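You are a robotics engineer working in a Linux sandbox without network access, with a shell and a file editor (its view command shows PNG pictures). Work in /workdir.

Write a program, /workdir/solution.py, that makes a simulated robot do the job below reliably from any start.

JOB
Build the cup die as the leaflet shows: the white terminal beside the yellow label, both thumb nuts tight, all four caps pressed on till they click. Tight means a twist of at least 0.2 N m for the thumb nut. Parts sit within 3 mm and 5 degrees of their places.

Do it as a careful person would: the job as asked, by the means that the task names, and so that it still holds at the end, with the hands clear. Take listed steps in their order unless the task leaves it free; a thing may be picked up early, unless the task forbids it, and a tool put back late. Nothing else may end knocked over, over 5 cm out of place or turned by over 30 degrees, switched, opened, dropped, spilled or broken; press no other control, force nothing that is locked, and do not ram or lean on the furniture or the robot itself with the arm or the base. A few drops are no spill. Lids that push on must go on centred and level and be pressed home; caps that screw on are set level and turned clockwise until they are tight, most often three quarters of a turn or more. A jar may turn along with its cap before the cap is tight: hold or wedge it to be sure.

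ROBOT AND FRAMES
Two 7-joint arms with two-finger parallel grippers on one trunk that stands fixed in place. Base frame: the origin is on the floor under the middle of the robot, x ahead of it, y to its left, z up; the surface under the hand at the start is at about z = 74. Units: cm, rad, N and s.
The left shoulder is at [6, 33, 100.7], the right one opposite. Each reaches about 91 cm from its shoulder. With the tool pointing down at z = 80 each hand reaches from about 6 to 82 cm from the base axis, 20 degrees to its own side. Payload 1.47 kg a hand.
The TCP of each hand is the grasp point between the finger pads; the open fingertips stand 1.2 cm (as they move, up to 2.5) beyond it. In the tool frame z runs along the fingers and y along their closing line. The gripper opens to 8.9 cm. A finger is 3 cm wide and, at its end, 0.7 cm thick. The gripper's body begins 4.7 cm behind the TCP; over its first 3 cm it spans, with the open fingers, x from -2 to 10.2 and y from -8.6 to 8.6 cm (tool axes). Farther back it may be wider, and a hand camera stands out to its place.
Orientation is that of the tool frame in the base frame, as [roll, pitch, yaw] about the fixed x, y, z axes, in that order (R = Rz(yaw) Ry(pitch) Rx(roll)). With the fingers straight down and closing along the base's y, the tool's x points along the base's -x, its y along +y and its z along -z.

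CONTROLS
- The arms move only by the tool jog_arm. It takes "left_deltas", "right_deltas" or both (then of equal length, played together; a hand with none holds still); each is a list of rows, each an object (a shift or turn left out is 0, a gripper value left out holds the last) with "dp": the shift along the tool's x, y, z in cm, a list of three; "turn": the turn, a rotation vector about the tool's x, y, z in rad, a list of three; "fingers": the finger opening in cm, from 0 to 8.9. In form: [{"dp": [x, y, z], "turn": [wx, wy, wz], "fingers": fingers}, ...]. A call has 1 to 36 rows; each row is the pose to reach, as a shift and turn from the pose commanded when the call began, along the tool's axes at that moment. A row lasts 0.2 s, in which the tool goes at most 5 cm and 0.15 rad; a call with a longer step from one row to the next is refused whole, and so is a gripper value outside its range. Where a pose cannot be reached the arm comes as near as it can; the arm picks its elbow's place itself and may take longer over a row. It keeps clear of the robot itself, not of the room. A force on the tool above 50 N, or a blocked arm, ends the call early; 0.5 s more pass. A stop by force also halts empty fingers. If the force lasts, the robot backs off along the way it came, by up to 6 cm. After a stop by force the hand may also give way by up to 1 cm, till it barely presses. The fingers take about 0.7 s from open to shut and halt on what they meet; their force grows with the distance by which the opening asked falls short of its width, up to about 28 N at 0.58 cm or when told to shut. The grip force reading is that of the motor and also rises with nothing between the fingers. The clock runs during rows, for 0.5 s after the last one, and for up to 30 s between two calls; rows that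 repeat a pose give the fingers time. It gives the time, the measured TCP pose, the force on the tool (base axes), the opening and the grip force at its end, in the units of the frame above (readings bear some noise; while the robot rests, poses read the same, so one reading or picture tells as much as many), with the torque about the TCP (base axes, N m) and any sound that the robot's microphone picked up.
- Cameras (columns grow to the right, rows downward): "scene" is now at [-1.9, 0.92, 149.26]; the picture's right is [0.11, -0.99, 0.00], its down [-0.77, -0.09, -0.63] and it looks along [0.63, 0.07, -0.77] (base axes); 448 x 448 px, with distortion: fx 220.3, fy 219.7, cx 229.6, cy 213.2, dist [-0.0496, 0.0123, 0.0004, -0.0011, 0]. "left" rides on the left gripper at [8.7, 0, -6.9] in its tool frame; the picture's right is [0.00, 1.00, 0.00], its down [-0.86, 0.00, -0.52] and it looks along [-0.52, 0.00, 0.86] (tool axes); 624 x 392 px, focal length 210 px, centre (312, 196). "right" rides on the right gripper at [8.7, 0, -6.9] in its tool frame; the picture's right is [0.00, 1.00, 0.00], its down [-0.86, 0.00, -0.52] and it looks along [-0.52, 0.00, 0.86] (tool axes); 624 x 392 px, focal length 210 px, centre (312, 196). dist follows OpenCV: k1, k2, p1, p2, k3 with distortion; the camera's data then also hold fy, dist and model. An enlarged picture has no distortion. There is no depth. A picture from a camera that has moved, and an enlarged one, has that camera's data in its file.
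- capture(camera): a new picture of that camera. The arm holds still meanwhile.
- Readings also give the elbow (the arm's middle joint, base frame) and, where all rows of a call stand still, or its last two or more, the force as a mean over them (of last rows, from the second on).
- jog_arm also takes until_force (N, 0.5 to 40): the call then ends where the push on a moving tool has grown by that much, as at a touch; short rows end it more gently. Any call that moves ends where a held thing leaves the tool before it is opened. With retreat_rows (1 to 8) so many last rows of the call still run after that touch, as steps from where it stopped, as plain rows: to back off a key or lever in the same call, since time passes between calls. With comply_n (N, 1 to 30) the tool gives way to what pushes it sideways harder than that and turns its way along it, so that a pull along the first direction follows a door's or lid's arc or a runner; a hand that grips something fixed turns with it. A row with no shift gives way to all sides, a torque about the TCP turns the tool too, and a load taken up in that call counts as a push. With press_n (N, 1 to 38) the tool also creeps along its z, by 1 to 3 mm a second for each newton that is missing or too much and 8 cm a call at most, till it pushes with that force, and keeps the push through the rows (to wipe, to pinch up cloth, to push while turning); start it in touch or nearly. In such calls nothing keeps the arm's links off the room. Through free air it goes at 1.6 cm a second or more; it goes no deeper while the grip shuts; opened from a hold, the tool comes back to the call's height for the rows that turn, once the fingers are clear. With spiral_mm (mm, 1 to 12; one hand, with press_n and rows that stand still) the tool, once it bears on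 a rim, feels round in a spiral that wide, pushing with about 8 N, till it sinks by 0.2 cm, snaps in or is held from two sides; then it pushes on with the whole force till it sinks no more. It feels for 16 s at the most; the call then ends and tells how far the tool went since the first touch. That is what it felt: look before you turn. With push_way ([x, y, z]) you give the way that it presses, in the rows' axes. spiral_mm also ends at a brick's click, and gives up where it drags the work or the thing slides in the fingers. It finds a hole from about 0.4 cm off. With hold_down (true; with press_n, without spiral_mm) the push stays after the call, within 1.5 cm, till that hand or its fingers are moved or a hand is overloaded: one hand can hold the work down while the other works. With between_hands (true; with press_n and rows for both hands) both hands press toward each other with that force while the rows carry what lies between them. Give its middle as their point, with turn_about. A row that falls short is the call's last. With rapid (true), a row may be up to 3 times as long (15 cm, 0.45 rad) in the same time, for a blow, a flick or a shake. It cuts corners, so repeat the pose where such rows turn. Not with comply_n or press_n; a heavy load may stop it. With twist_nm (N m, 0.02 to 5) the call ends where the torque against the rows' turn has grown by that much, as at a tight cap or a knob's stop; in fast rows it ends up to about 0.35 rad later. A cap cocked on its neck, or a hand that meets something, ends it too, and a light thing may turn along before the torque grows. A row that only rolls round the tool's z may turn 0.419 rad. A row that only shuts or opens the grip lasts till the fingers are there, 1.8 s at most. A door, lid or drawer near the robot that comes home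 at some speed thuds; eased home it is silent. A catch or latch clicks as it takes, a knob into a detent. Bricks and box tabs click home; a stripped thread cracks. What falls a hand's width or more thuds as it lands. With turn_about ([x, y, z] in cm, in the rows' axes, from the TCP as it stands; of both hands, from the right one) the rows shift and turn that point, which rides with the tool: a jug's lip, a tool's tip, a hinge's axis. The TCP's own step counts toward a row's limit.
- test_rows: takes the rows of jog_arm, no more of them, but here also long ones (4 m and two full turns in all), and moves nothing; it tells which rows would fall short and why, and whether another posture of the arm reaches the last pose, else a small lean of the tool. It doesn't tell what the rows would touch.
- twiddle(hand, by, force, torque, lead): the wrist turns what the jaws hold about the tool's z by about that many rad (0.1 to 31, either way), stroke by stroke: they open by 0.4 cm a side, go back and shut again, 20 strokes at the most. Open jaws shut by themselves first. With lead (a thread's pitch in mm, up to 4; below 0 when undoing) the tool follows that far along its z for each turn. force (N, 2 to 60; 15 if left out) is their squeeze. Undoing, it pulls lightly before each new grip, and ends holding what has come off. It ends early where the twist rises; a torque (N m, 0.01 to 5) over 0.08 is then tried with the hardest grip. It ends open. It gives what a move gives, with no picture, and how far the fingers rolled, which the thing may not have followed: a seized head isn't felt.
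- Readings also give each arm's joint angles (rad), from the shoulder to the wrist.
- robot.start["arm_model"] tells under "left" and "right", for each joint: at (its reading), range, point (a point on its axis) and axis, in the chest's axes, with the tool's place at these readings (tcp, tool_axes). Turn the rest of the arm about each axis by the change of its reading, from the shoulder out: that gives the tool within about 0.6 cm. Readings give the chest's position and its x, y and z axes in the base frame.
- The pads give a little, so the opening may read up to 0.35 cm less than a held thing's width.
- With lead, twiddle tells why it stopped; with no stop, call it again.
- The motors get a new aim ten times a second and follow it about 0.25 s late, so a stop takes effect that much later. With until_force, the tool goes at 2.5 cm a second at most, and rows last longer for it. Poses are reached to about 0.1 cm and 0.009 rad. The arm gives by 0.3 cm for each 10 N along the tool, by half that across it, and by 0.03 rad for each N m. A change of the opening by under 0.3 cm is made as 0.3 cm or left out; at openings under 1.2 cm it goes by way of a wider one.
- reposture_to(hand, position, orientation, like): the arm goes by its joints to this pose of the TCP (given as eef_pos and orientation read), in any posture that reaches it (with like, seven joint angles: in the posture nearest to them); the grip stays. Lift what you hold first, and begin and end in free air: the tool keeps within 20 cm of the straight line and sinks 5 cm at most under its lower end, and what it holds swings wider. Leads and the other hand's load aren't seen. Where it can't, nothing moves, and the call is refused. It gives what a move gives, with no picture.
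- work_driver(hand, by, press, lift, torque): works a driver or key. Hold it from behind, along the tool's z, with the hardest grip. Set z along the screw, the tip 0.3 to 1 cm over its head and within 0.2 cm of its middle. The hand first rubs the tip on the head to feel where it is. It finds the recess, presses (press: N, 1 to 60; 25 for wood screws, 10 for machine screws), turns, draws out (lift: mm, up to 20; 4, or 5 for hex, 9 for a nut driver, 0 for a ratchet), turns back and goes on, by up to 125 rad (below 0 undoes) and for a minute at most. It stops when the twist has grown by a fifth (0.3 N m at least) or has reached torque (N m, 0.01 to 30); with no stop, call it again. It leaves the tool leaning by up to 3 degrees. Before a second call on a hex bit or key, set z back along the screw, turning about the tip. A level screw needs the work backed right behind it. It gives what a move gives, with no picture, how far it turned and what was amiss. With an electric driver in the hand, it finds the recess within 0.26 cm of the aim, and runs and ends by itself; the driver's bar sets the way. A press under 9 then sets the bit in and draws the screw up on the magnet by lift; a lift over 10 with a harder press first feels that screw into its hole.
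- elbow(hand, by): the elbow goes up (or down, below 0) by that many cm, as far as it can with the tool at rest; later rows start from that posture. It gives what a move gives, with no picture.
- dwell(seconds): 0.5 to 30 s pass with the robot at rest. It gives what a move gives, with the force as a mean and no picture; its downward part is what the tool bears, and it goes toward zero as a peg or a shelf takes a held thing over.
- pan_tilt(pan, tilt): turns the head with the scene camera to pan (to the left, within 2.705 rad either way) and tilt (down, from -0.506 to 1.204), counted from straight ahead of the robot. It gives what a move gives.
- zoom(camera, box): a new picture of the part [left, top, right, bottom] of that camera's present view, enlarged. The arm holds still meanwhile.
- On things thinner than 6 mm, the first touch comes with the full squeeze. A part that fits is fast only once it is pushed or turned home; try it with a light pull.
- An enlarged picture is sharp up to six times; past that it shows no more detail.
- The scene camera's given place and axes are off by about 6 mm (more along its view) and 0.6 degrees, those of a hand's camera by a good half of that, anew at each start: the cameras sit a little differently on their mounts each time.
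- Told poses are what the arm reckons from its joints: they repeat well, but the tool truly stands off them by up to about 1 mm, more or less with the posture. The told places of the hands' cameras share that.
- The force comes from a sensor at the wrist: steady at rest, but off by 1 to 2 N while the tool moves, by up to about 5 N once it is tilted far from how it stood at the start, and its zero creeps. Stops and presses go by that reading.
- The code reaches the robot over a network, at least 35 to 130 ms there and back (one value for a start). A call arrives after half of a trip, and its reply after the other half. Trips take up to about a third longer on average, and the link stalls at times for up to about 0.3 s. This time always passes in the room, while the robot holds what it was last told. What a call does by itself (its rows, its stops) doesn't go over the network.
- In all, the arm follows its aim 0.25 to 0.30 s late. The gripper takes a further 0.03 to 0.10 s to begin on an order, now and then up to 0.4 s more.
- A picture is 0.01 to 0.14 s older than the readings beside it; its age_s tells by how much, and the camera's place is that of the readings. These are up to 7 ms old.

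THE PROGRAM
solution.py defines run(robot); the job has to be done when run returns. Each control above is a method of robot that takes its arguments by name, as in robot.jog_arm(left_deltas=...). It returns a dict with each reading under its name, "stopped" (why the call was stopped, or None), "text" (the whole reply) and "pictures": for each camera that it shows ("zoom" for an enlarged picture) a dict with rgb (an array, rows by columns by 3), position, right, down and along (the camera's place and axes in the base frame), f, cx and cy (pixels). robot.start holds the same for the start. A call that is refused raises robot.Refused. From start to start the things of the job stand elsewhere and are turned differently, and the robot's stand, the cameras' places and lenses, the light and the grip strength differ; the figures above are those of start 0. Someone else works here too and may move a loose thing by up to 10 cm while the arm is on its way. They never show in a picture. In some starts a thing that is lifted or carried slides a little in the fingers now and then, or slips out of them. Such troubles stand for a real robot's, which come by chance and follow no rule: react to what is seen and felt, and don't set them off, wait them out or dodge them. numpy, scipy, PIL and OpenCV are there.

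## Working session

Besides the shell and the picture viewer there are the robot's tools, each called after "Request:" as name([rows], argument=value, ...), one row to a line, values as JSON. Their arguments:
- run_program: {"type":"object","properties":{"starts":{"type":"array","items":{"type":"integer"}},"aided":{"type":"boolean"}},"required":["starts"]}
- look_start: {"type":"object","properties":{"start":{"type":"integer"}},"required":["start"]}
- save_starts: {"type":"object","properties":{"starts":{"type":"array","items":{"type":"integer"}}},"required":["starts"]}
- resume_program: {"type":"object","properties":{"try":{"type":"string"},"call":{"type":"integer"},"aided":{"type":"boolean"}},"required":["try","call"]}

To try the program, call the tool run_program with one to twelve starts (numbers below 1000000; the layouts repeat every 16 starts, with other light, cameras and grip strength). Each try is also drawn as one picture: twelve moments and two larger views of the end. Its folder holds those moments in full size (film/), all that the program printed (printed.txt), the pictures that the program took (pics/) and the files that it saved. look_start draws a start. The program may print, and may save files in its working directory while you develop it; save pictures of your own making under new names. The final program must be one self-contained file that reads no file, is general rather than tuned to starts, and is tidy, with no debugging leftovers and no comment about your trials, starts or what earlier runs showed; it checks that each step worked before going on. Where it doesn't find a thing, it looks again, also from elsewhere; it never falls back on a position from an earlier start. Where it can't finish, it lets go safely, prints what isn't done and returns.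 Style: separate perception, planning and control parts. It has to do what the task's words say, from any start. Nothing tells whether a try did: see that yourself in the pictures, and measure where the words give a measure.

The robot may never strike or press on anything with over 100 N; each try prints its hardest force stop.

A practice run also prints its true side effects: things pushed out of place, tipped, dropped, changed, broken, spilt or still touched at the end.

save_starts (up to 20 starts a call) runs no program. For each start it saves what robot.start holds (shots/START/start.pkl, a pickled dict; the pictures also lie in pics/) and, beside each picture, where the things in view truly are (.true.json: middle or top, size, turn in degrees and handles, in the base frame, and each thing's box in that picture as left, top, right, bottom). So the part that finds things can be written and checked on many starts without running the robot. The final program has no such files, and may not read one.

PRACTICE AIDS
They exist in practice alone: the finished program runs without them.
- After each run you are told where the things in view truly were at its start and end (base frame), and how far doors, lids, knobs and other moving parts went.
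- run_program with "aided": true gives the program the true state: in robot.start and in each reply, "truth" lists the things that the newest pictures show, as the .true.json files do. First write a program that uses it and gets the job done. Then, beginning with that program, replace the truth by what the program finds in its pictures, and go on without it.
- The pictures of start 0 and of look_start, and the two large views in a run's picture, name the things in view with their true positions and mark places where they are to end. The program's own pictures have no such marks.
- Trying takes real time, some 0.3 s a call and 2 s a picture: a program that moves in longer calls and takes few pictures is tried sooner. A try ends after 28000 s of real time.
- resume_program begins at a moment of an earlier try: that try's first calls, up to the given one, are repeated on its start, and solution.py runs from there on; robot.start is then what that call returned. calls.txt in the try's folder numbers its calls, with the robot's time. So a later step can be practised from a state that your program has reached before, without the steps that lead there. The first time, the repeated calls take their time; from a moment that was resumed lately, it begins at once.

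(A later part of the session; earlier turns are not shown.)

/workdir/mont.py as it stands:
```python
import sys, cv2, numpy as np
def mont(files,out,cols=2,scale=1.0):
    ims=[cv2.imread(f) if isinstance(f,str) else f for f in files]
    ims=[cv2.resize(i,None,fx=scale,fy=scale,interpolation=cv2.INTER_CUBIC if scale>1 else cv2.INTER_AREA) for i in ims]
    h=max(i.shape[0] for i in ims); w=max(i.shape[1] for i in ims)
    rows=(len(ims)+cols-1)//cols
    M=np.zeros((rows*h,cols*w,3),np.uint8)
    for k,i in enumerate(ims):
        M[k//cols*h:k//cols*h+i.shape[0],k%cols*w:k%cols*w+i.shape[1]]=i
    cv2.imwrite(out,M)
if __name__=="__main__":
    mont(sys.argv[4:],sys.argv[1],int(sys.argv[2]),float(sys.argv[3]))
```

```bash
cd /workdir; cat hooks.py mk.py off.py lg.sh
```

```text
# dev only: logging, overlays, checkpoints. exec'd after src/*.py
import pickle, sys, time, os, glob, re, traceback, builtins
LOG=open('log.txt','a',buffering=1)
np.set_printoptions(precision=2,suppress=True,linewidth=200)
T0=time.time()
def log(*a): builtins.print(re.sub(r'\[ +','[',re.sub(r'(?<=\S) +',' ',' '.join(str(x) for x in a))),file=LOG)
def print(*a): log('PRINT',*a)
KINDS={k.name:k for k in list(globals().values()) if isinstance(k,Kind)}
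DEV=dict(n=0,view=None,job=None,truth={})
def draw(v,things,screens=(),scale=1.0,col=(255,0,255)):
    im=cv2.resize((255*(v.rgb[...,::-1]/255)**.75).astype('u1'),None,fx=scale,fy=scale,interpolation=cv2.INTER_CUBIC)
    for t in things:
        px,sc=v.project(t.centre)
        if not v.holds(px,-t.kind.shape.radius*sc): continue
        P,Tn,ok=t.kind.shape.outline(place(inverse(t.pose),origin(v.frame))[None]); P=apply(t.pose,P[0][ok[0]]); P=P[v.clear(P,[s for s in screens if s is not t])]
        uv=v.project(P)[0]
        for u in uv[v.holds(uv,0)]: cv2.circle(im,tuple(int(x) for x in ((u+.5)*scale-.5)*16),14,col,-1,cv2.LINE_AA,4)
    return im
def flush():
    if DEV['view'] is None: return
    n,v,extra=DEV['view']; DEV['view']=None; W=DEV['job'].world
    os.makedirs('o',exist_ok=True); im=draw(v,W.things,W.screens())
    cv2.putText(im,str(n),(5,20),0,.7,(0,255,0),2); cv2.imwrite('o/%03d.jpg'%n,im)
class Proxy:
    def __init__(s,r): s.r=r; s.start=r.start; s.Refused=r.Refused; s.note(r.start)
    def note(s,rep):
        tr=rep.get('truth')
        if tr: DEV['truth']=tr['things'] if isinstance(tr,dict) else tr
    def __getattr__(s,name):
        def call(**k):
            flush(); DEV['n']+=1
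            rep=getattr(s.r,name)(**k); s.note(rep)
            h=k.get('hand') or k.get('camera') or ('left' if 'left_deltas' in k else 'right')
            rows=k.get(h+'_deltas'); opt={a:b for a,b in k.items() if a not in('hand','camera','box','position','orientation','like','push_way') and not a.endswith('_deltas')}
            if 'heard' in rep['text'] and 'heard' not in rep: log('NO HEARD KEY',list(rep))
            if name=='zoom' or DEV.get('quiet'): return rep
            line='%d %s%s'%(DEV['n'],h[0].upper(),'' if name=='jog_arm' else ' '+name[:7])+(' %dr'%len(rows) if rows else '')+(' f%.1f'%rows[-1]['fingers'] if rows and 'fingers' in rows[-1] else '')+''.join(' %s=%s'%(a[:6],round(b,2)) for a,b in opt.items())
            if h+'_eef_pos' in rep:
                line+=' p%s F%s w%.2f'%(np.array(rep[h+'_eef_pos']),np.round(rep[h+'_force'],1),rep[h+'_gripper_width'])
                if abs(rep[h+'_joint angles'][2])>.8: line+=' j3=%.1f'%rep[h+'_joint angles'][2]
                if rep['stopped']: line+=' STOP '+re.sub(r'stopped in row| \(\w+ hand\)|; the commanded pose.*','',str(rep['stopped'])).replace('the force on the tool changed by as much as was asked','touch')
                rest=[l for l in rep['text'].split('\n') if l.strip() and not re.match(r'(time|left.|right.|chest|head pan|truth|stopped|moved|done|stops so)',l)]
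                rest+=[l for l in rep['text'].split('\n') if re.match(r'(left|right) (?!joints allow)',l)]
                if rest: line+=' | '+' / '.join(rest)[:400]
                line=re.sub(r'\[ +','[',re.sub(' +',' ',line))
            log(line); return rep
        return call
_picture=Hand.picture
def picture(self,point,span):
    before=self.tool; v=_picture(self,point,span); DEV['view']=(DEV['n'],v,None); d=inverse(before)@v.tool
    if norm(origin(d))>.12 or norm(turn_of(d))>.008: log('   tool off',origin(d),(turn_of(d)*1000).round(0))
    if os.environ.get('KEEP') or KEEP: keep('o/%03d.pkl'%DEV['n'],dict(job=DEV['job'],view=v,hand=self))
    return v
Hand.picture=picture
def terr(kind,frame):
    c=place(frame,kind.shape.centre); tr=[x for x in DEV['truth'] if x['name']==kind.name and norm(c-x['centre'])<2]
    return ' err%s'%(c-tr[0]['centre']) if tr else ''
def wrapm(cls,name,after):
    f=getattr(cls,name)
    def g(self,*a,**k):
        t=time.time(); r=f(self,*a,**k); after(self,r,time.time()-t,*a,**k); return r
    setattr(cls,name,g)
def wrapf(name,after):
    f=globals()[name]
    def g(*a,**k):
        t=time.time(); r=f(*a,**k); after(r,time.time()-t,*a,**k); return r
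    globals()[name]=g
def caller(d=3): return sys._getframe(d).f_code.co_name
def lh(T):
    l,h=lean_and_heading(T); return 'p%s head %.0f tilt %.0f'%(origin(T),h/DEG,np.arcsin(T[2,0])/DEG)
def a_locate(r,dt,thing,views,spread,screens=(),axes=np.eye(3)):
    c=caller()
    if c in('refine','calibrate','sight_held'): DEV['share']=r[1]; return
    log('   locate[%s] %s share %.2f d%s turn%s%s'%(c,thing.kind.name,r[1],(place(r[0],thing.kind.shape.centre)-thing.centre)@axes,(turn_of(r[0]@inverse(thing.pose))@axes/DEG).round(1),terr(thing.kind,r[0])))
wrapf('locate',a_locate)
wrapm(World,'refine',lambda s,r,dt,t,v: caller()!='best_match' and log('   refine %s merit %.2f at %s lean %.1f%s'%(t.kind.name,r,t.centre,angle_between(t.pose[:3,2],Z)/DEG,terr(t.kind,t.pose))))
wrapm(World,'search',lambda s,r,dt,kind,*a,**k: log('   search %s %s %.1fs'%(kind.name,r and '%s lean %.0f%s'%(r.centre,angle_between(r.pose[:3,2],Z)/DEG,terr(kind,r.pose)),dt)))
wrapf('calibrate',lambda r,dt,lens,base,*a: log('   calibrate %.2f'%r,origin(base.pose),origin(lens.error)))
wrapf('plan_pick',lambda r,dt,hands,w,t,*a: log('   plan_pick %s %.1fs'%(r and '%s cost %.1f direct %s %s hold %s'%(r.hand.side,r.cost,r.direct,lh(r.tool),origin(inverse(r.tool)@t.pose)),dt)))
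wrapf('plan_put',lambda r,dt,h,*a: log('   plan_put %s c%.1f %.1fs'%(r[0] is not None and lh(r[0]@inverse(h.hold)),r[1],dt)))
wrapm(Job,'sight_held',lambda s,r,dt,h,v,g: log('   held %.2f d%s turn%s%s'%(DEV['share'],place(r,h.held.kind.shape.centre)-place(g,h.held.kind.shape.centre),(turn_of(r@inverse(g))/DEG).round(1),terr(h.held.kind,h.tool@h.hold))))
class P(pickle.Pickler):
    def persistent_id(s,o):
        if isinstance(o,Kind): return ('kind',o.name) if o.name in KINDS else ('gripper',2*float(o.shape.boxes[4][0][1]))
        if isinstance(o,Proxy): return ('robot',0)
        if isinstance(o,type) and o.__name__ in MINE: return ('class',o.__name__)
    def reducer_override(s,o):
        if isinstance(o,View):
            return (object.__new__,(View,),{k:((v[:2,:2] if any(o is h.first_view for h in DEV['job'].hands) else v).astype('f2') if k in('rgb',) else v) for k,v in o.__dict__.items() if k not in('slopes','edge_gaps','shades','tones')})
        return NotImplemented
MINE={k for k,v in list(globals().items()) if isinstance(v,type) and v.__module__==Job.__module__}
def _setstate(s,d): s.__dict__.update(d); s.rgb=s.rgb.astype('f4'); s.tones=16*np.sqrt(s.rgb+10)
View.__setstate__=_setstate
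def keep(path,obj):
    os.makedirs(os.path.dirname(path),exist_ok=True)
    rep=[(h,h.reply) for h in DEV['job'].hands]
    for h,r in rep: h.reply={k:v for k,v in r.items() if k not in('pictures','truth','arm_model')}
    with open(path,'wb') as f: P(f).dump(obj)
def restore(path,robot=None):
    class U(pickle.Unpickler):
        def persistent_load(s,i): return KINDS[i[1]] if i[0]=='kind' else gripper(round(i[1],1)) if i[0]=='gripper' else robot if i[0]=='robot' else globals()[i[1]]
    return U(open(path,'rb')).load()
def checkpoint(name):
    flush(); log('=== %s (checkpoint %d, real %.0fs)'%(name,DEV['n'],time.time()-T0)); keep('ck/%03d.pkl'%DEV['n'],DEV['job'])
_do=Job.do
def do(self,step):
    if step.done: return
    checkpoint(step.name); return _do(self,step)
Job.do=do
_survey=Job.survey
Job.survey=lambda s: None if DEV.get('resumed') else _survey(s)
_persist=Job.persist
def persist(self,name,action,remedy=None):
    def loud(f):
        def g():
            try: f()
            except Mishap as m:
                DEV.setdefault('mishaps',[]).append('%s@%d: %s'%(name,DEV['n'],m)); checkpoint('MISHAP '+name)
                if len(DEV['mishaps'])>=MAXM: raise SystemExit
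                raise
        return f and g
    return _persist(self,name,loud(action),loud(remedy))
Job.persist=persist
MAXM=8
wrapm(World,'sight_part',lambda s,r,dt,step,v: log('   part',r is not None and origin(inverse(s.seat(step))@r)))
def dev_run(robot,resume=None,body=None):
    robot=Proxy(robot)
    if resume:
        DEV['n']=int(os.path.basename(resume)[:-4]); job=restore(resume,robot)
        fresh=leaflet(); DEV['resumed']=True; job.__dict__.setdefault('sweeps',1)
        for h in job.hands: h.__dict__.setdefault('clicked',False)
        for a in job.steps: a.__dict__.setdefault('done',a.part is not None)
        for a,b in zip(job.steps,fresh): a.__dict__.update({k:v for k,v in b.__dict__.items() if k in('x','z','guide','entry','fit') or k not in a.__dict__})
    else: job=Job(robot)
    DEV['job']=job
    try: (body or Job.build)(job)
    except BaseException as e:
        log(traceback.format_exc()); builtins.print('EXC',repr(e)[:200])
    checkpoint('end'); builtins.print('done',sum(s.done for s in job.steps),'real %.0f'%(time.time()-T0),'; '.join(DEV.get('mishaps',[]))[:400])
"""mk.py [resume_checkpoint|-] [body.py] [keep] -> writes the dev solution.py (a frozen copy of src + hooks)"""
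import sys,glob
ck=sys.argv[1] if len(sys.argv)>1 and sys.argv[1]!='-' else None
body=sys.argv[2] if len(sys.argv)>2 and sys.argv[2]!='-' else None
src='\n\n'.join(open(f).read().strip('\n')+'\n' for f in sorted(glob.glob('/workdir/src/*.py')))
out='import os\nos.environ["OMP_NUM_THREADS"]="1"\n'+src+'\nKEEP=%r\n'%(len(sys.argv)>3)+open('/workdir/hooks.py').read()+(open(body).read() if body else '\nbody=None\n')
out+='\ndef run(robot): dev_run(robot,%r,body)\n'%(ck and glob.glob('/workdir/runs/'+ck.split('/')[0]+'*')[0]+'/ck/%03d.pkl'%int(ck.split('/')[1]))
open('/workdir/solution.py','w').write(out)
# offline: from off import *  (src + hooks, log to stdout)
import glob,os,sys
os.environ["OMP_NUM_THREADS"]="1"
for f in sorted(glob.glob('/workdir/src/*.py')): exec(compile(open(f).read(),f,'exec'))
KEEP=False
exec(open('/workdir/hooks.py').read().replace("open('log.txt','a',buffering=1)","sys.stdout").replace("def print(*a): log('PRINT',*a)",""))
from mont import mont
def R(n): return glob.glob('/workdir/runs/%03d_*'%n if isinstance(n,int) else '/workdir/runs/'+n+'*')[0]
#!/bin/bash
# lg.sh RUN [from-line] : brief log (no plain moves)
f=$(ls -d /workdir/runs/$1*|head -1)/log.txt
grep -v '^ *File\|^    \|^Traceback\|tool off' $f | grep -vE '^[0-9]+ [LR] ([0-9]+r|repostu)( f[1-9][0-9.]*)? p\[[^|]*w[0-9.]+$' | cut -c1-${3:-300} | tail -n +${2:-1}
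```

```bash
cd /workdir; grep -n "MISHAP" runs/020_start*/log.txt | head -40; sed -n '/=== heater plate/,/MISHAP/p' runs/020_start6/log.txt | head -50; cat runs/020_start6/printed.txt | tail -20; ls runs/020_start6
```

```text
runs/020_start1/log.txt:267:=== MISHAP cavity block (checkpoint 207, real 605s)
runs/020_start1/log.txt:609:=== MISHAP punch plate (checkpoint 432, real 1941s)
runs/020_start1/log.txt:636:=== MISHAP punch plate (checkpoint 465, real 1990s)
runs/020_start1/log.txt:684:=== MISHAP punch plate (checkpoint 526, real 2067s)
runs/020_start1/log.txt:760:=== MISHAP punch plate (checkpoint 621, real 2197s)
runs/020_start1/log.txt:839:=== MISHAP punch plate (checkpoint 716, real 2319s)
runs/020_start1/log.txt:858:=== MISHAP punch plate (checkpoint 743, real 2354s)
runs/020_start1/log.txt:878:=== MISHAP punch plate (checkpoint 770, real 2388s)
runs/020_start13/log.txt:203:=== MISHAP right ejector plug (checkpoint 146, real 553s)
runs/020_start13/log.txt:233:=== MISHAP right ejector plug (checkpoint 179, real 598s)
runs/020_start13/log.txt:238:=== MISHAP right ejector plug (checkpoint 180, real 603s)
runs/020_start13/log.txt:243:=== MISHAP right ejector plug (checkpoint 181, real 604s)
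runs/020_start13/log.txt:248:=== MISHAP right ejector plug (checkpoint 182, real 605s)
runs/020_start13/log.txt:253:=== MISHAP right ejector plug (checkpoint 183, real 606s)
runs/020_start13/log.txt:258:=== MISHAP right ejector plug (checkpoint 184, real 607s)
runs/020_start13/log.txt:263:=== MISHAP right ejector plug (checkpoint 185, real 608s)
runs/020_start3/log.txt:275:=== MISHAP left thumb nut (checkpoint 192, real 663s)
runs/020_start6/log.txt:103:=== MISHAP heater plate (checkpoint 74, real 257s)
runs/020_start6/log.txt:136:=== MISHAP heater plate (checkpoint 97, real 310s)
runs/020_start6/log.txt:165:=== MISHAP heater plate (checkpoint 118, real 362s)
runs/020_start6/log.txt:195:=== MISHAP heater plate (checkpoint 139, real 408s)
runs/020_start6/log.txt:228:=== MISHAP heater plate (checkpoint 160, real 453s)
runs/020_start6/log.txt:260:=== MISHAP heater plate (checkpoint 181, real 497s)
runs/020_start6/log.txt:291:=== MISHAP heater plate (checkpoint 202, real 540s)
runs/020_start6/log.txt:323:=== MISHAP heater plate (checkpoint 223, real 580s)
=== heater plate (checkpoint 65, real 239s)
   plan_pick left cost 0.2 direct True p[59.96 31.86 77.68] head -90 tilt 0 hold [-0.75 0. 2.48] 0.6s
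66 L 15r f8.9 p[59.87 31.92 82.63] F[0.1 -0.2 0.1] w8.89
   tool off [0.06 -0.11 0.05] [2. 1. -2.]
   refine heater plate merit 0.94 at [59.38 31.08 75.79] lean 0.5 err[-0.02 0.08 -0.01]
68 L 5r f6.6 p[60.06 31.8 79.2 ] F[-0.2 -0.2 -0.2] w6.60
   refine heater plate merit 0.92 at [59.4 31.06 75.79] lean 0.3 err[0. 0.06 -0.01]
70 L 3r p[59.99 31.73 79.07] F[0.1 -0.5 -0.2] w6.60
71 L 4r until_=5 p[60.01 31.75 77.65] F[0.2 -0.2 0.1] w6.60
72 L 1r f0.0 p[59.99 31.76 77.64] F[-0.3 -0.5 0.2] w5.19
   held 0.94 d[-0.01 0.01 0.08] turn[0. 0. -0.] err[-0.02 0.08 0.01]
   plan_put p[53.51 3.87 80.08] head -90 tilt 0 c0.1 0.1s
74 L 20r p[52.34 13.01 86.98] F[0.2 -0.1 0.1] w0.00 STOP 14: the held thing left the tool
=== MISHAP heater plate (checkpoint 74, real 257s)
=== heater plate (checkpoint 77, real 262s)
   plan_pick left cost 1.7 direct True p[57.8 22.25 77.67] head -70 tilt 1 hold [-2.63 0. 2.48] 0.4s
78 L 22r f8.9 p[57.82 22.15 82.84] F[-0.2 -0.1 0.4] w8.89
   refine heater plate merit 0.12 at [57.73 19.07 75.83] lean 2.7 err[0.23 -0.13 -1.47]
80 L 22r f8.9 p[49.01 19.58 101.28] F[1.2 -0.9 -0.2] w8.89
   search heater plate [57.71 19.37 75.91] lean 0 err[0.21 0.17 -1.39] 0.7s
   plan_pick left cost 1.6 direct True p[57.41 22.06 77.79] head -71 tilt -0 hold [-2.63 0. 2.48] 0.4s
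82 L 22r f8.9 p[57.4 21.98 82.66] F[-0.1 0. 0. ] w8.89
   tool off [-0.02 -0.01 0.07] [4. 4. 6.]
   refine heater plate merit 0.12 at [57.74 19.1 75.96] lean 0.3 err[0.24 -0.1 -1.34]
84 L 22r f8.9 p[48.64 19.34 101.34] F[1.1 -0.8 -0.3] w8.89
   search heater plate [57.74 19.38 75.83] lean 0 err[0.24 0.18 -1.47] 0.6s
   plan_pick left cost 1.6 direct True p[57.44 22.07 77.7 ] head -71 tilt -0 hold [-2.63 0. 2.48] 0.4s
86 L 22r f8.9 p[57.42 22.03 82.62] F[0.1 -0.3 -0.1] w8.89
   refine heater plate merit 0.12 at [57.8 19.05 75.78] lean 0.7 err[0.3 -0.15 -1.52]
88 L 22r f8.9 p[48.73 19.29 101.32] F[0.9 -0.9 -0.3] w8.89
   search heater plate [57.75 19.35 75.82] lean 1 err[0.25 0.15 -1.48] 0.5s
   plan_pick left cost 1.7 direct True p[57.48 22.05 77.68] head -71 tilt -0 hold [-2.63 0. 2.48] 0.4s
90 L 22r f8.9 p[57.4 22.03 82.61] F[-0.4 -0.2 0. ] w8.89
   refine heater plate merit 0.12 at [57.79 19.07 75.83] lean 1.3 err[0.29 -0.13 -1.47]
92 L 22r f8.9 p[48.64 19.25 101.23] F[1.2 -0.9 -0.2] w8.89
   search heater plate [57.72 19.39 75.86] lean 0 err[0.22 0.19 -1.44] 0.6s
   plan_pick left cost 1.6 direct True p[57.42 22.08 77.73] head -71 tilt -0 hold [-2.63 0. 2.48] 0.4s
94 L 22r f8.9 p[57.44 22.08 82.68] F[0.2 0.1 0. ] w8.89
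   refine heater plate merit 0.12 at [57.77 19.05 75.84] lean 0.7 err[0.27 -0.15 -1.46]
96 L 22r f8.9 p[48.74 19.38 101.23] F[0.8 -1. -0.3] w8.89
   search heater plate [57.74 19.4 75.82] lean 1 err[0.24 0.2 -1.48] 0.5s
=== MISHAP heater plate (checkpoint 97, real 310s)
=== heater plate (checkpoint 98, real 311s)
   plan_pick left cost 1.6 direct True p[57.46 22.11 77.67] head -71 tilt -1 hold [-2.63 0. 2.48] 1.1s
99 L 22r f8.9 p[57.45 22.05 82.73] F[0.6 -0.2 -0.1] w8.89
   refine heater plate merit 0.11 at [57.78 19.06 75.84] lean 1.0 err[0.28 -0.14 -1.46]
101 L 22r f8.9 p[48.71 19.36 101.26] F[1.1 -0.7 -0.5] w8.89
   search heater plate [57.75 19.24 75.9 ] lean 0 err[0.25 0.04 -1.4 ] 0.5s
   plan_pick left cost 2.1 direct True p[57.44 21.93 77.78] head -71 tilt -0 hold [-2.63 0. 2.48] 0.4s
103 L 22r f8.9 p[57.47 21.9 82.72] F[0.1 -0.2 0.1] w8.89
EXC SystemExit()
done 1 real 580 heater plate@74: the left hand was stopped on its way; heater plate@97: no good hold on the heater plate; heater plate@118: no good hold on the heater plate; heater plate@139: no good hold on the heater plate; heater plate@160: no good hold on the heater plate; heater plate@181: no good hold on the heater plate; heater plate@202: no good hold on the heater plate; heater plate@223: no good hold on 
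calls.txt
ck
film
film.png
log.txt
o
pics
printed.txt
solution.py
```

```bash
cd /workdir; ls runs/020_start6/o | tr '\n' ' '; python mont.py v/m.jpg 2 1.0 runs/020_start6/o/073.jpg runs/020_start6/o/076.jpg runs/020_start6/o/079.jpg runs/020_start6/o/081.jpg; sed -n 255,330p runs/020_start1/log.txt | cut -c1-220
```

```text
003.jpg 003.pkl 005.jpg 005.pkl 007.jpg 007.pkl 009.jpg 009.pkl 011.jpg 011.pkl 013.jpg 013.pkl 016.jpg 016.pkl 018.jpg 018.pkl 020.jpg 020.pkl 022.jpg 022.pkl 024.jpg 024.pkl 026.jpg 026.pkl 028.jpg 028.pkl 030.jpg 030.pkl 032.jpg 032.pkl 034.jpg 034.pkl 036.jpg 036.pkl 039.jpg 039.pkl 041.jpg 041.pkl 043.jpg 043.pkl 045.jpg 045.pkl 047.jpg 047.pkl 049.jpg 049.pkl 051.jpg 051.pkl 055.jpg 055.pkl 057.jpg 057.pkl 059.jpg 059.pkl 065.jpg 065.pkl 067.jpg 067.pkl 069.jpg 069.pkl 073.jpg 073.pkl 077.jpg 077.pkl 079.jpg 079.pkl 081.jpg 081.pkl 083.jpg 083.pkl 085.jpg 085.pkl 087.jpg 087.pkl 089.jpg 089.pkl 091.jpg 091.pkl 093.jpg 093.pkl 095.jpg 095.pkl 097.jpg 097.pkl 100.jpg 100.pkl 102.jpg 102.pkl 104.jpg 104.pkl 106.jpg 106.pkl 108.jpg 108.pkl 110.jpg 110.pkl 112.jpg 112.pkl 114.jpg 114.pkl 116.jpg 116.pkl 118.jpg 118.pkl 121.jpg 121.pkl 123.jpg 123.pkl 125.jpg 125.pkl 127.jpg 127.pkl 129.jpg 129.pkl 131.jpg 131.pkl 133.jpg 133.pkl 135.jpg 135.pkl 137.jpg 137.pkl 139.jpg 139.pkl 142.jpg 142.pkl 144.jpg 144.pkl 146.jpg 146.pkl 148.jpg 148.pkl 150.jpg 150.pkl 152.jpg 152.pkl 154.jpg 154.pkl 156.jpg 156.pkl 158.jpg 158.pkl 160.jpg 160.pkl 163.jpg 163.pkl 165.jpg 165.pkl 167.jpg 167.pkl 169.jpg 169.pkl 171.jpg 171.pkl 173.jpg 173.pkl 175.jpg 175.pkl 177.jpg 177.pkl 179.jpg 179.pkl 181.jpg 181.pkl 184.jpg 184.pkl 186.jpg 186.pkl 188.jpg 188.pkl 190.jpg 190.pkl 192.jpg 192.pkl 194.jpg 194.pkl 196.jpg 196.pkl 198.jpg 198.pkl 200.jpg 200.pkl 202.jpg 202.pkl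 205.jpg 205.pkl 207.jpg 207.pkl 209.jpg 209.pkl 211.jpg 211.pkl 213.jpg 213.pkl 215.jpg 215.pkl 217.jpg 217.pkl 219.jpg 219.pkl 221.jpg 221.pkl 223.jpg 223.pkl    held 0.85 d[-0.08 -0.02 0.1 ] turn[-0. -0.1 -0.2] err[0.08 0. 0.09]
   plan_put p[58.55 -1.21 81.9 ] head 91 tilt -0 c0.1 0.0s
200 L 23r p[53.68 -1.49 87.54] F[0. -0.2 -4.8] w5.28 j3=-1.0
   tool off [0.16 -0.09 0.23] [7. -3. -2.]
   held 0.84 d[0.04 -0.01 0. ] turn[-0.1 -0.1 -0. ] err[0.09 -0.06 0.12]
   locate[sight_die] die share 0.39 d[-0. -0.04 -0. ] turn[-0. -0. -0.2]
202 L 17r p[48.9 -2.08 108.24] F[-0.3 -0.6 -6.3] w5.19 j3=-1.8
   locate[sight_die] die share 0.08 d[0.78 -0.35 0. ] turn[-0. 0. 0.1]
204 L 17r p[58.56 7.59 108.17] F[0.1 -0.5 -5.6] w5.19 j3=-1.1
   locate[sight_die] die share 0.00 d[0.26 -0.14 0. ] turn[-0. -0. -0.1]
206 L 23r p[51.77 -8.82 108.02] F[-0.1 -0.6 -5.7] w5.19 j3=-1.6
   locate[sight_die] die share 0.02 d[0.31 0.09 -0. ] turn[-0. 0. 1.]
=== MISHAP cavity block (checkpoint 207, real 605s)
PRINT cavity block: the die wasn't found again
208 L 4r until_=15 p[51.69 -8.81 109.17] F[-0.1 0.4 -5.6] w5.19 j3=-1.6
   plan_put p[39.45 -5.47 77.1 ] head 135 tilt -0 c1.1 1.3s
209 L 20r p[39.48 -5.5 78.89] F[0.5 -0.1 -5. ] w5.19 j3=-1.1
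210 L 10r until_=4 p[39.5 -5.6 76.85] F[-0.7 0. -3.7] w5.19 j3=-1.1 STOP 10: touch
211 L 1r f6.0 p[39.51 -5.61 76.86] F[0.2 0.1 -0.3] w6.01 j3=-1.1
=== cavity block (checkpoint 211, real 627s)
   plan_pick left cost 0.1 direct True p[40.6 -6.65 76.84] head 135 tilt -0 hold [-0.75 -0. 2.73] 0.7s
212 L 11r f8.9 p[40.53 -6.56 82.34] F[0.2 0. -0.2] w8.89 j3=-1.2
   tool off [-0.12 -0.08 0.11] [-1. -1. -3.]
   refine cavity block merit 0.91 at [40.08 -6.02 75.2 ] lean 0.3 err[0.08 -0.02 0.1 ]
214 L 5r f6.6 p[40.59 -6.63 78.99] F[0.4 -0.1 -0.1] w6.60 j3=-1.1
   refine cavity block merit 0.87 at [40.11 -6.01 75.2 ] lean 0.1 err[0.11 -0.01 0.1 ]
216 L 3r p[40.58 -6.61 78.84] F[0.9 -0.1 0. ] w6.60 j3=-1.1
217 L 6r until_=5 p[40.59 -6.62 76.72] F[0.4 -0.5 -0.3] w6.60 j3=-1.0
218 L 1r f0.0 p[40.56 -6.63 76.71] F[0.6 -0.5 0. ] w5.19 j3=-1.0
   held 0.80 d[-0.01 -0.01 0.05] turn[0.1 -0.3 -0. ] err[0.08 -0. 0.11]
   plan_put p[58.54 -2.73 81.61] head 91 tilt 0 c0.1 0.0s
220 L 15r p[53.65 -2.78 87.52] F[0. -0.4 -4.9] w5.19 j3=-1.0
   held 0.88 d[-0.01 0. 0.03] turn[0.1 0.2 -0.2] err[0.01 -0.02 0.08]
   locate[sight_die] die share 0.59 d[-0.05 0.02 0. ] turn[-0. -0. -0.3]
   locate[sight_seat] die base share 0.66 d[0.01 0.01 0. ] turn[-0. -0. -0.1]
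222 L 6r p[58.41 -2.88 85.64] F[0.6 0. -4.8] w5.19 j3=-0.9
   held 0.87 d[-0.01 0.01 0.07] turn[0.1 0.6 -0.2] err[0.11 -0.04 0.12]
224 L 3r p[58.47 -2.74 85.79] F[0.3 0. -5.1] w5.19 j3=-0.9
   held 0.89 d[-0. -0. 0.01] turn[0.1 -0.1 -0. ] err[0.06 0.02 -0.01]
226 L 20r until_=3 p[58.41 -2.83 83.4 ] F[0.8 -0.1 -4.9] w5.19 j3=-0.9
227 L 19r until_=3 p[58.43 -2.84 83.17] F[0.3 0. -4.6] w5.19 j3=-0.9 STOP 5: touch
PRINT gap 1.56 [0. 0. 0.5 0.06 -0.01 0. ]
228 L 20r p[58.43 -2.8 83.03] F[1.1 -0.9 -5.3] w5.19 j3=-0.9
229 L 16r until_=3 p[58.45 -2.8 82.18] F[0.4 -0.3 -3.6] w5.19 j3=-0.9 STOP 11: touch
PRINT gap 0.57 [0.1 -0.3 1.5 0. 0.07 0.02]
230 L 20r p[58.41 -2.79 81.97] F[0.5 -0.4 -5.3] w5.19 j3=-0.9
231 L 8r until_=3 p[58.41 -2.82 81.62] F[0.5 -0.4 -4.2] w5.19 j3=-0.9 STOP 7: touch
PRINT gap 0.01 [0.2 -0.4 0.9 0.04 0.05 -0.01]
232 L 1r f6.0 p[58.43 -2.83 81.65] F[0.3 0. 0.2] w6.01 j3=-0.9
233 L 6r p[58.45 -2.79 86.71] F[0.4 -0.1 0.2] w6.01 j3=-0.9
   locate[sight_die] die share 0.75 d[0.04 0. -0. ] turn[0. -0. -0.1]
   locate[sight_part] cavity block share 0.84 d[-0.02 0.02 -0.12] turn[0.2 0. 0.2] err[0.04 -0.02 -0.02]
   part [-0.03 -0.02 -0.12]
=== left thumb nut (checkpoint 234, real 712s)
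   plan_pick right cost 1.3 direct True p[54.6 -32.5 78.34] head 180 tilt -0 hold [-0. -0. 3.03] 0.2s
235 L 10r p[51.33 2.02 99.99] F[0.3 -0.1 0.4] w6.01 j3=-1.1
236 L repostu p[29.97 51.99 104.08] F[0.5 0. 0.1] w6.01
237 R 15r f8.9 p[54.5 -32.42 83.35] F[0.2 0.5 0.3] w8.89
   refine thumb nut merit 0.90 at [54.72 -32.48 76.1 ] lean 0.1 err[0.22 0.02 0.1 ]
239 R 5r f4.0 p[54.75 -32.38 79.97] F[0.3 0.4 0. ] w4.05
   tool off [0.06 -0.04 -0.04] [7. 2. -5.]
   refine thumb nut merit 0.85 at [54.77 -32.48 76.1 ] lean 0.1 err[0.27 0.02 0.1 ]
241 R 3r p[54.66 -32.44 79.79] F[0.5 0.3 0.2] w4.05
242 R 4r until_=5 p[54.7 -32.44 78.34] F[0.2 0.4 0. ] w4.05
243 R 1r f0.0 p[54.72 -32.44 78.34] F[0.6 0.8 0.3] w2.68
   held 0.95 d[-0.16 -0. 0.14] turn[-0. -0.8 -0. ] err[0.28 0.06 0.11]
   plan_put p[58.53 5.89 84.1 ] head -150 tilt -0 c1.0 0.1s
245 R 23r p[58.51 5.97 87.81] F[0.1 0.6 -0.7] w2.68
   held 0.94 d[-0.08 0. 0.06] turn[0. -0.8 0. ] err[0.26 0.12 0.08]
   locate[sight_die] die share 0.86 d[0.04 0.02 -0. ] turn[-0. 0. -0.2]
   locate[sight_seat] die base share 0.81 d[0.07 -0.02 -0. ] turn[-0. -0. -0.1]
247 R 4r p[58.65 5.98 86.01] F[0.3 0.4 -0.3] w2.68
   tool off [0.01 -0.02 0.07] [7. -4. -2.]
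   held 0.95 d[-0.07 0. 0.05] turn[0. -0.6 0. ] err[0.18 0.1 0.09]
249 R 9r until_=3 p[58.65 6.02 84.92] F[0.1 0.5 1.2] w2.68 STOP 9: touch
PRINT gap 0.79 [-0.2 0.1 1.5 0.1 0.01 0.01][ WARN:0@0.022] global loadsave.cpp:275 findDecoder imread_('runs/020_start6/o/076.jpg'): can't open/read file: check file path/integrity
Traceback (most recent call last):
  File "/workdir/mont.py", line 12, in <module>
    mont(sys.argv[4:],sys.argv[1],int(sys.argv[2]),float(sys.argv[3]))
    ~~~~^^^^^^^^^^^^^^^^^^^^^^^^^^^^^^^^^^^^^^^^^^^^^^^^^^^^^^^^^^^^^^
  File "/workdir/mont.py", line 4, in mont
    ims=[cv2.resize(i,None,fx=scale,fy=scale,interpolation=cv2.INTER_CUBIC if scale>1 else cv2.INTER_AREA) for i in ims]
         ~~~~~~~~~~^^^^^^^^^^^^^^^^^^^^^^^^^^^^^^^^^^^^^^^^^^^^^^^^^^^^^^^^^^^^^^^^^^^^^^^^^^^^^^^^^^^^^^^
cv2.error: OpenCV(4.12.0) /io/opencv/modules/imgproc/src/resize.cpp:4208: error: (-215:Assertion failed) !ssize.empty() in function 'resize'
```

View /workdir/v/m.jpg

```text
The path /workdir/v/m.jpg does not exist. Please provide a valid path.
```

```bash
cd /workdir; python mont.py v/m.jpg 2 1.0 runs/020_start6/o/{073,077,079,081}.jpg runs/020_start1/o/{201,203,205,207}.jpg
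```

```text
(no output)
```

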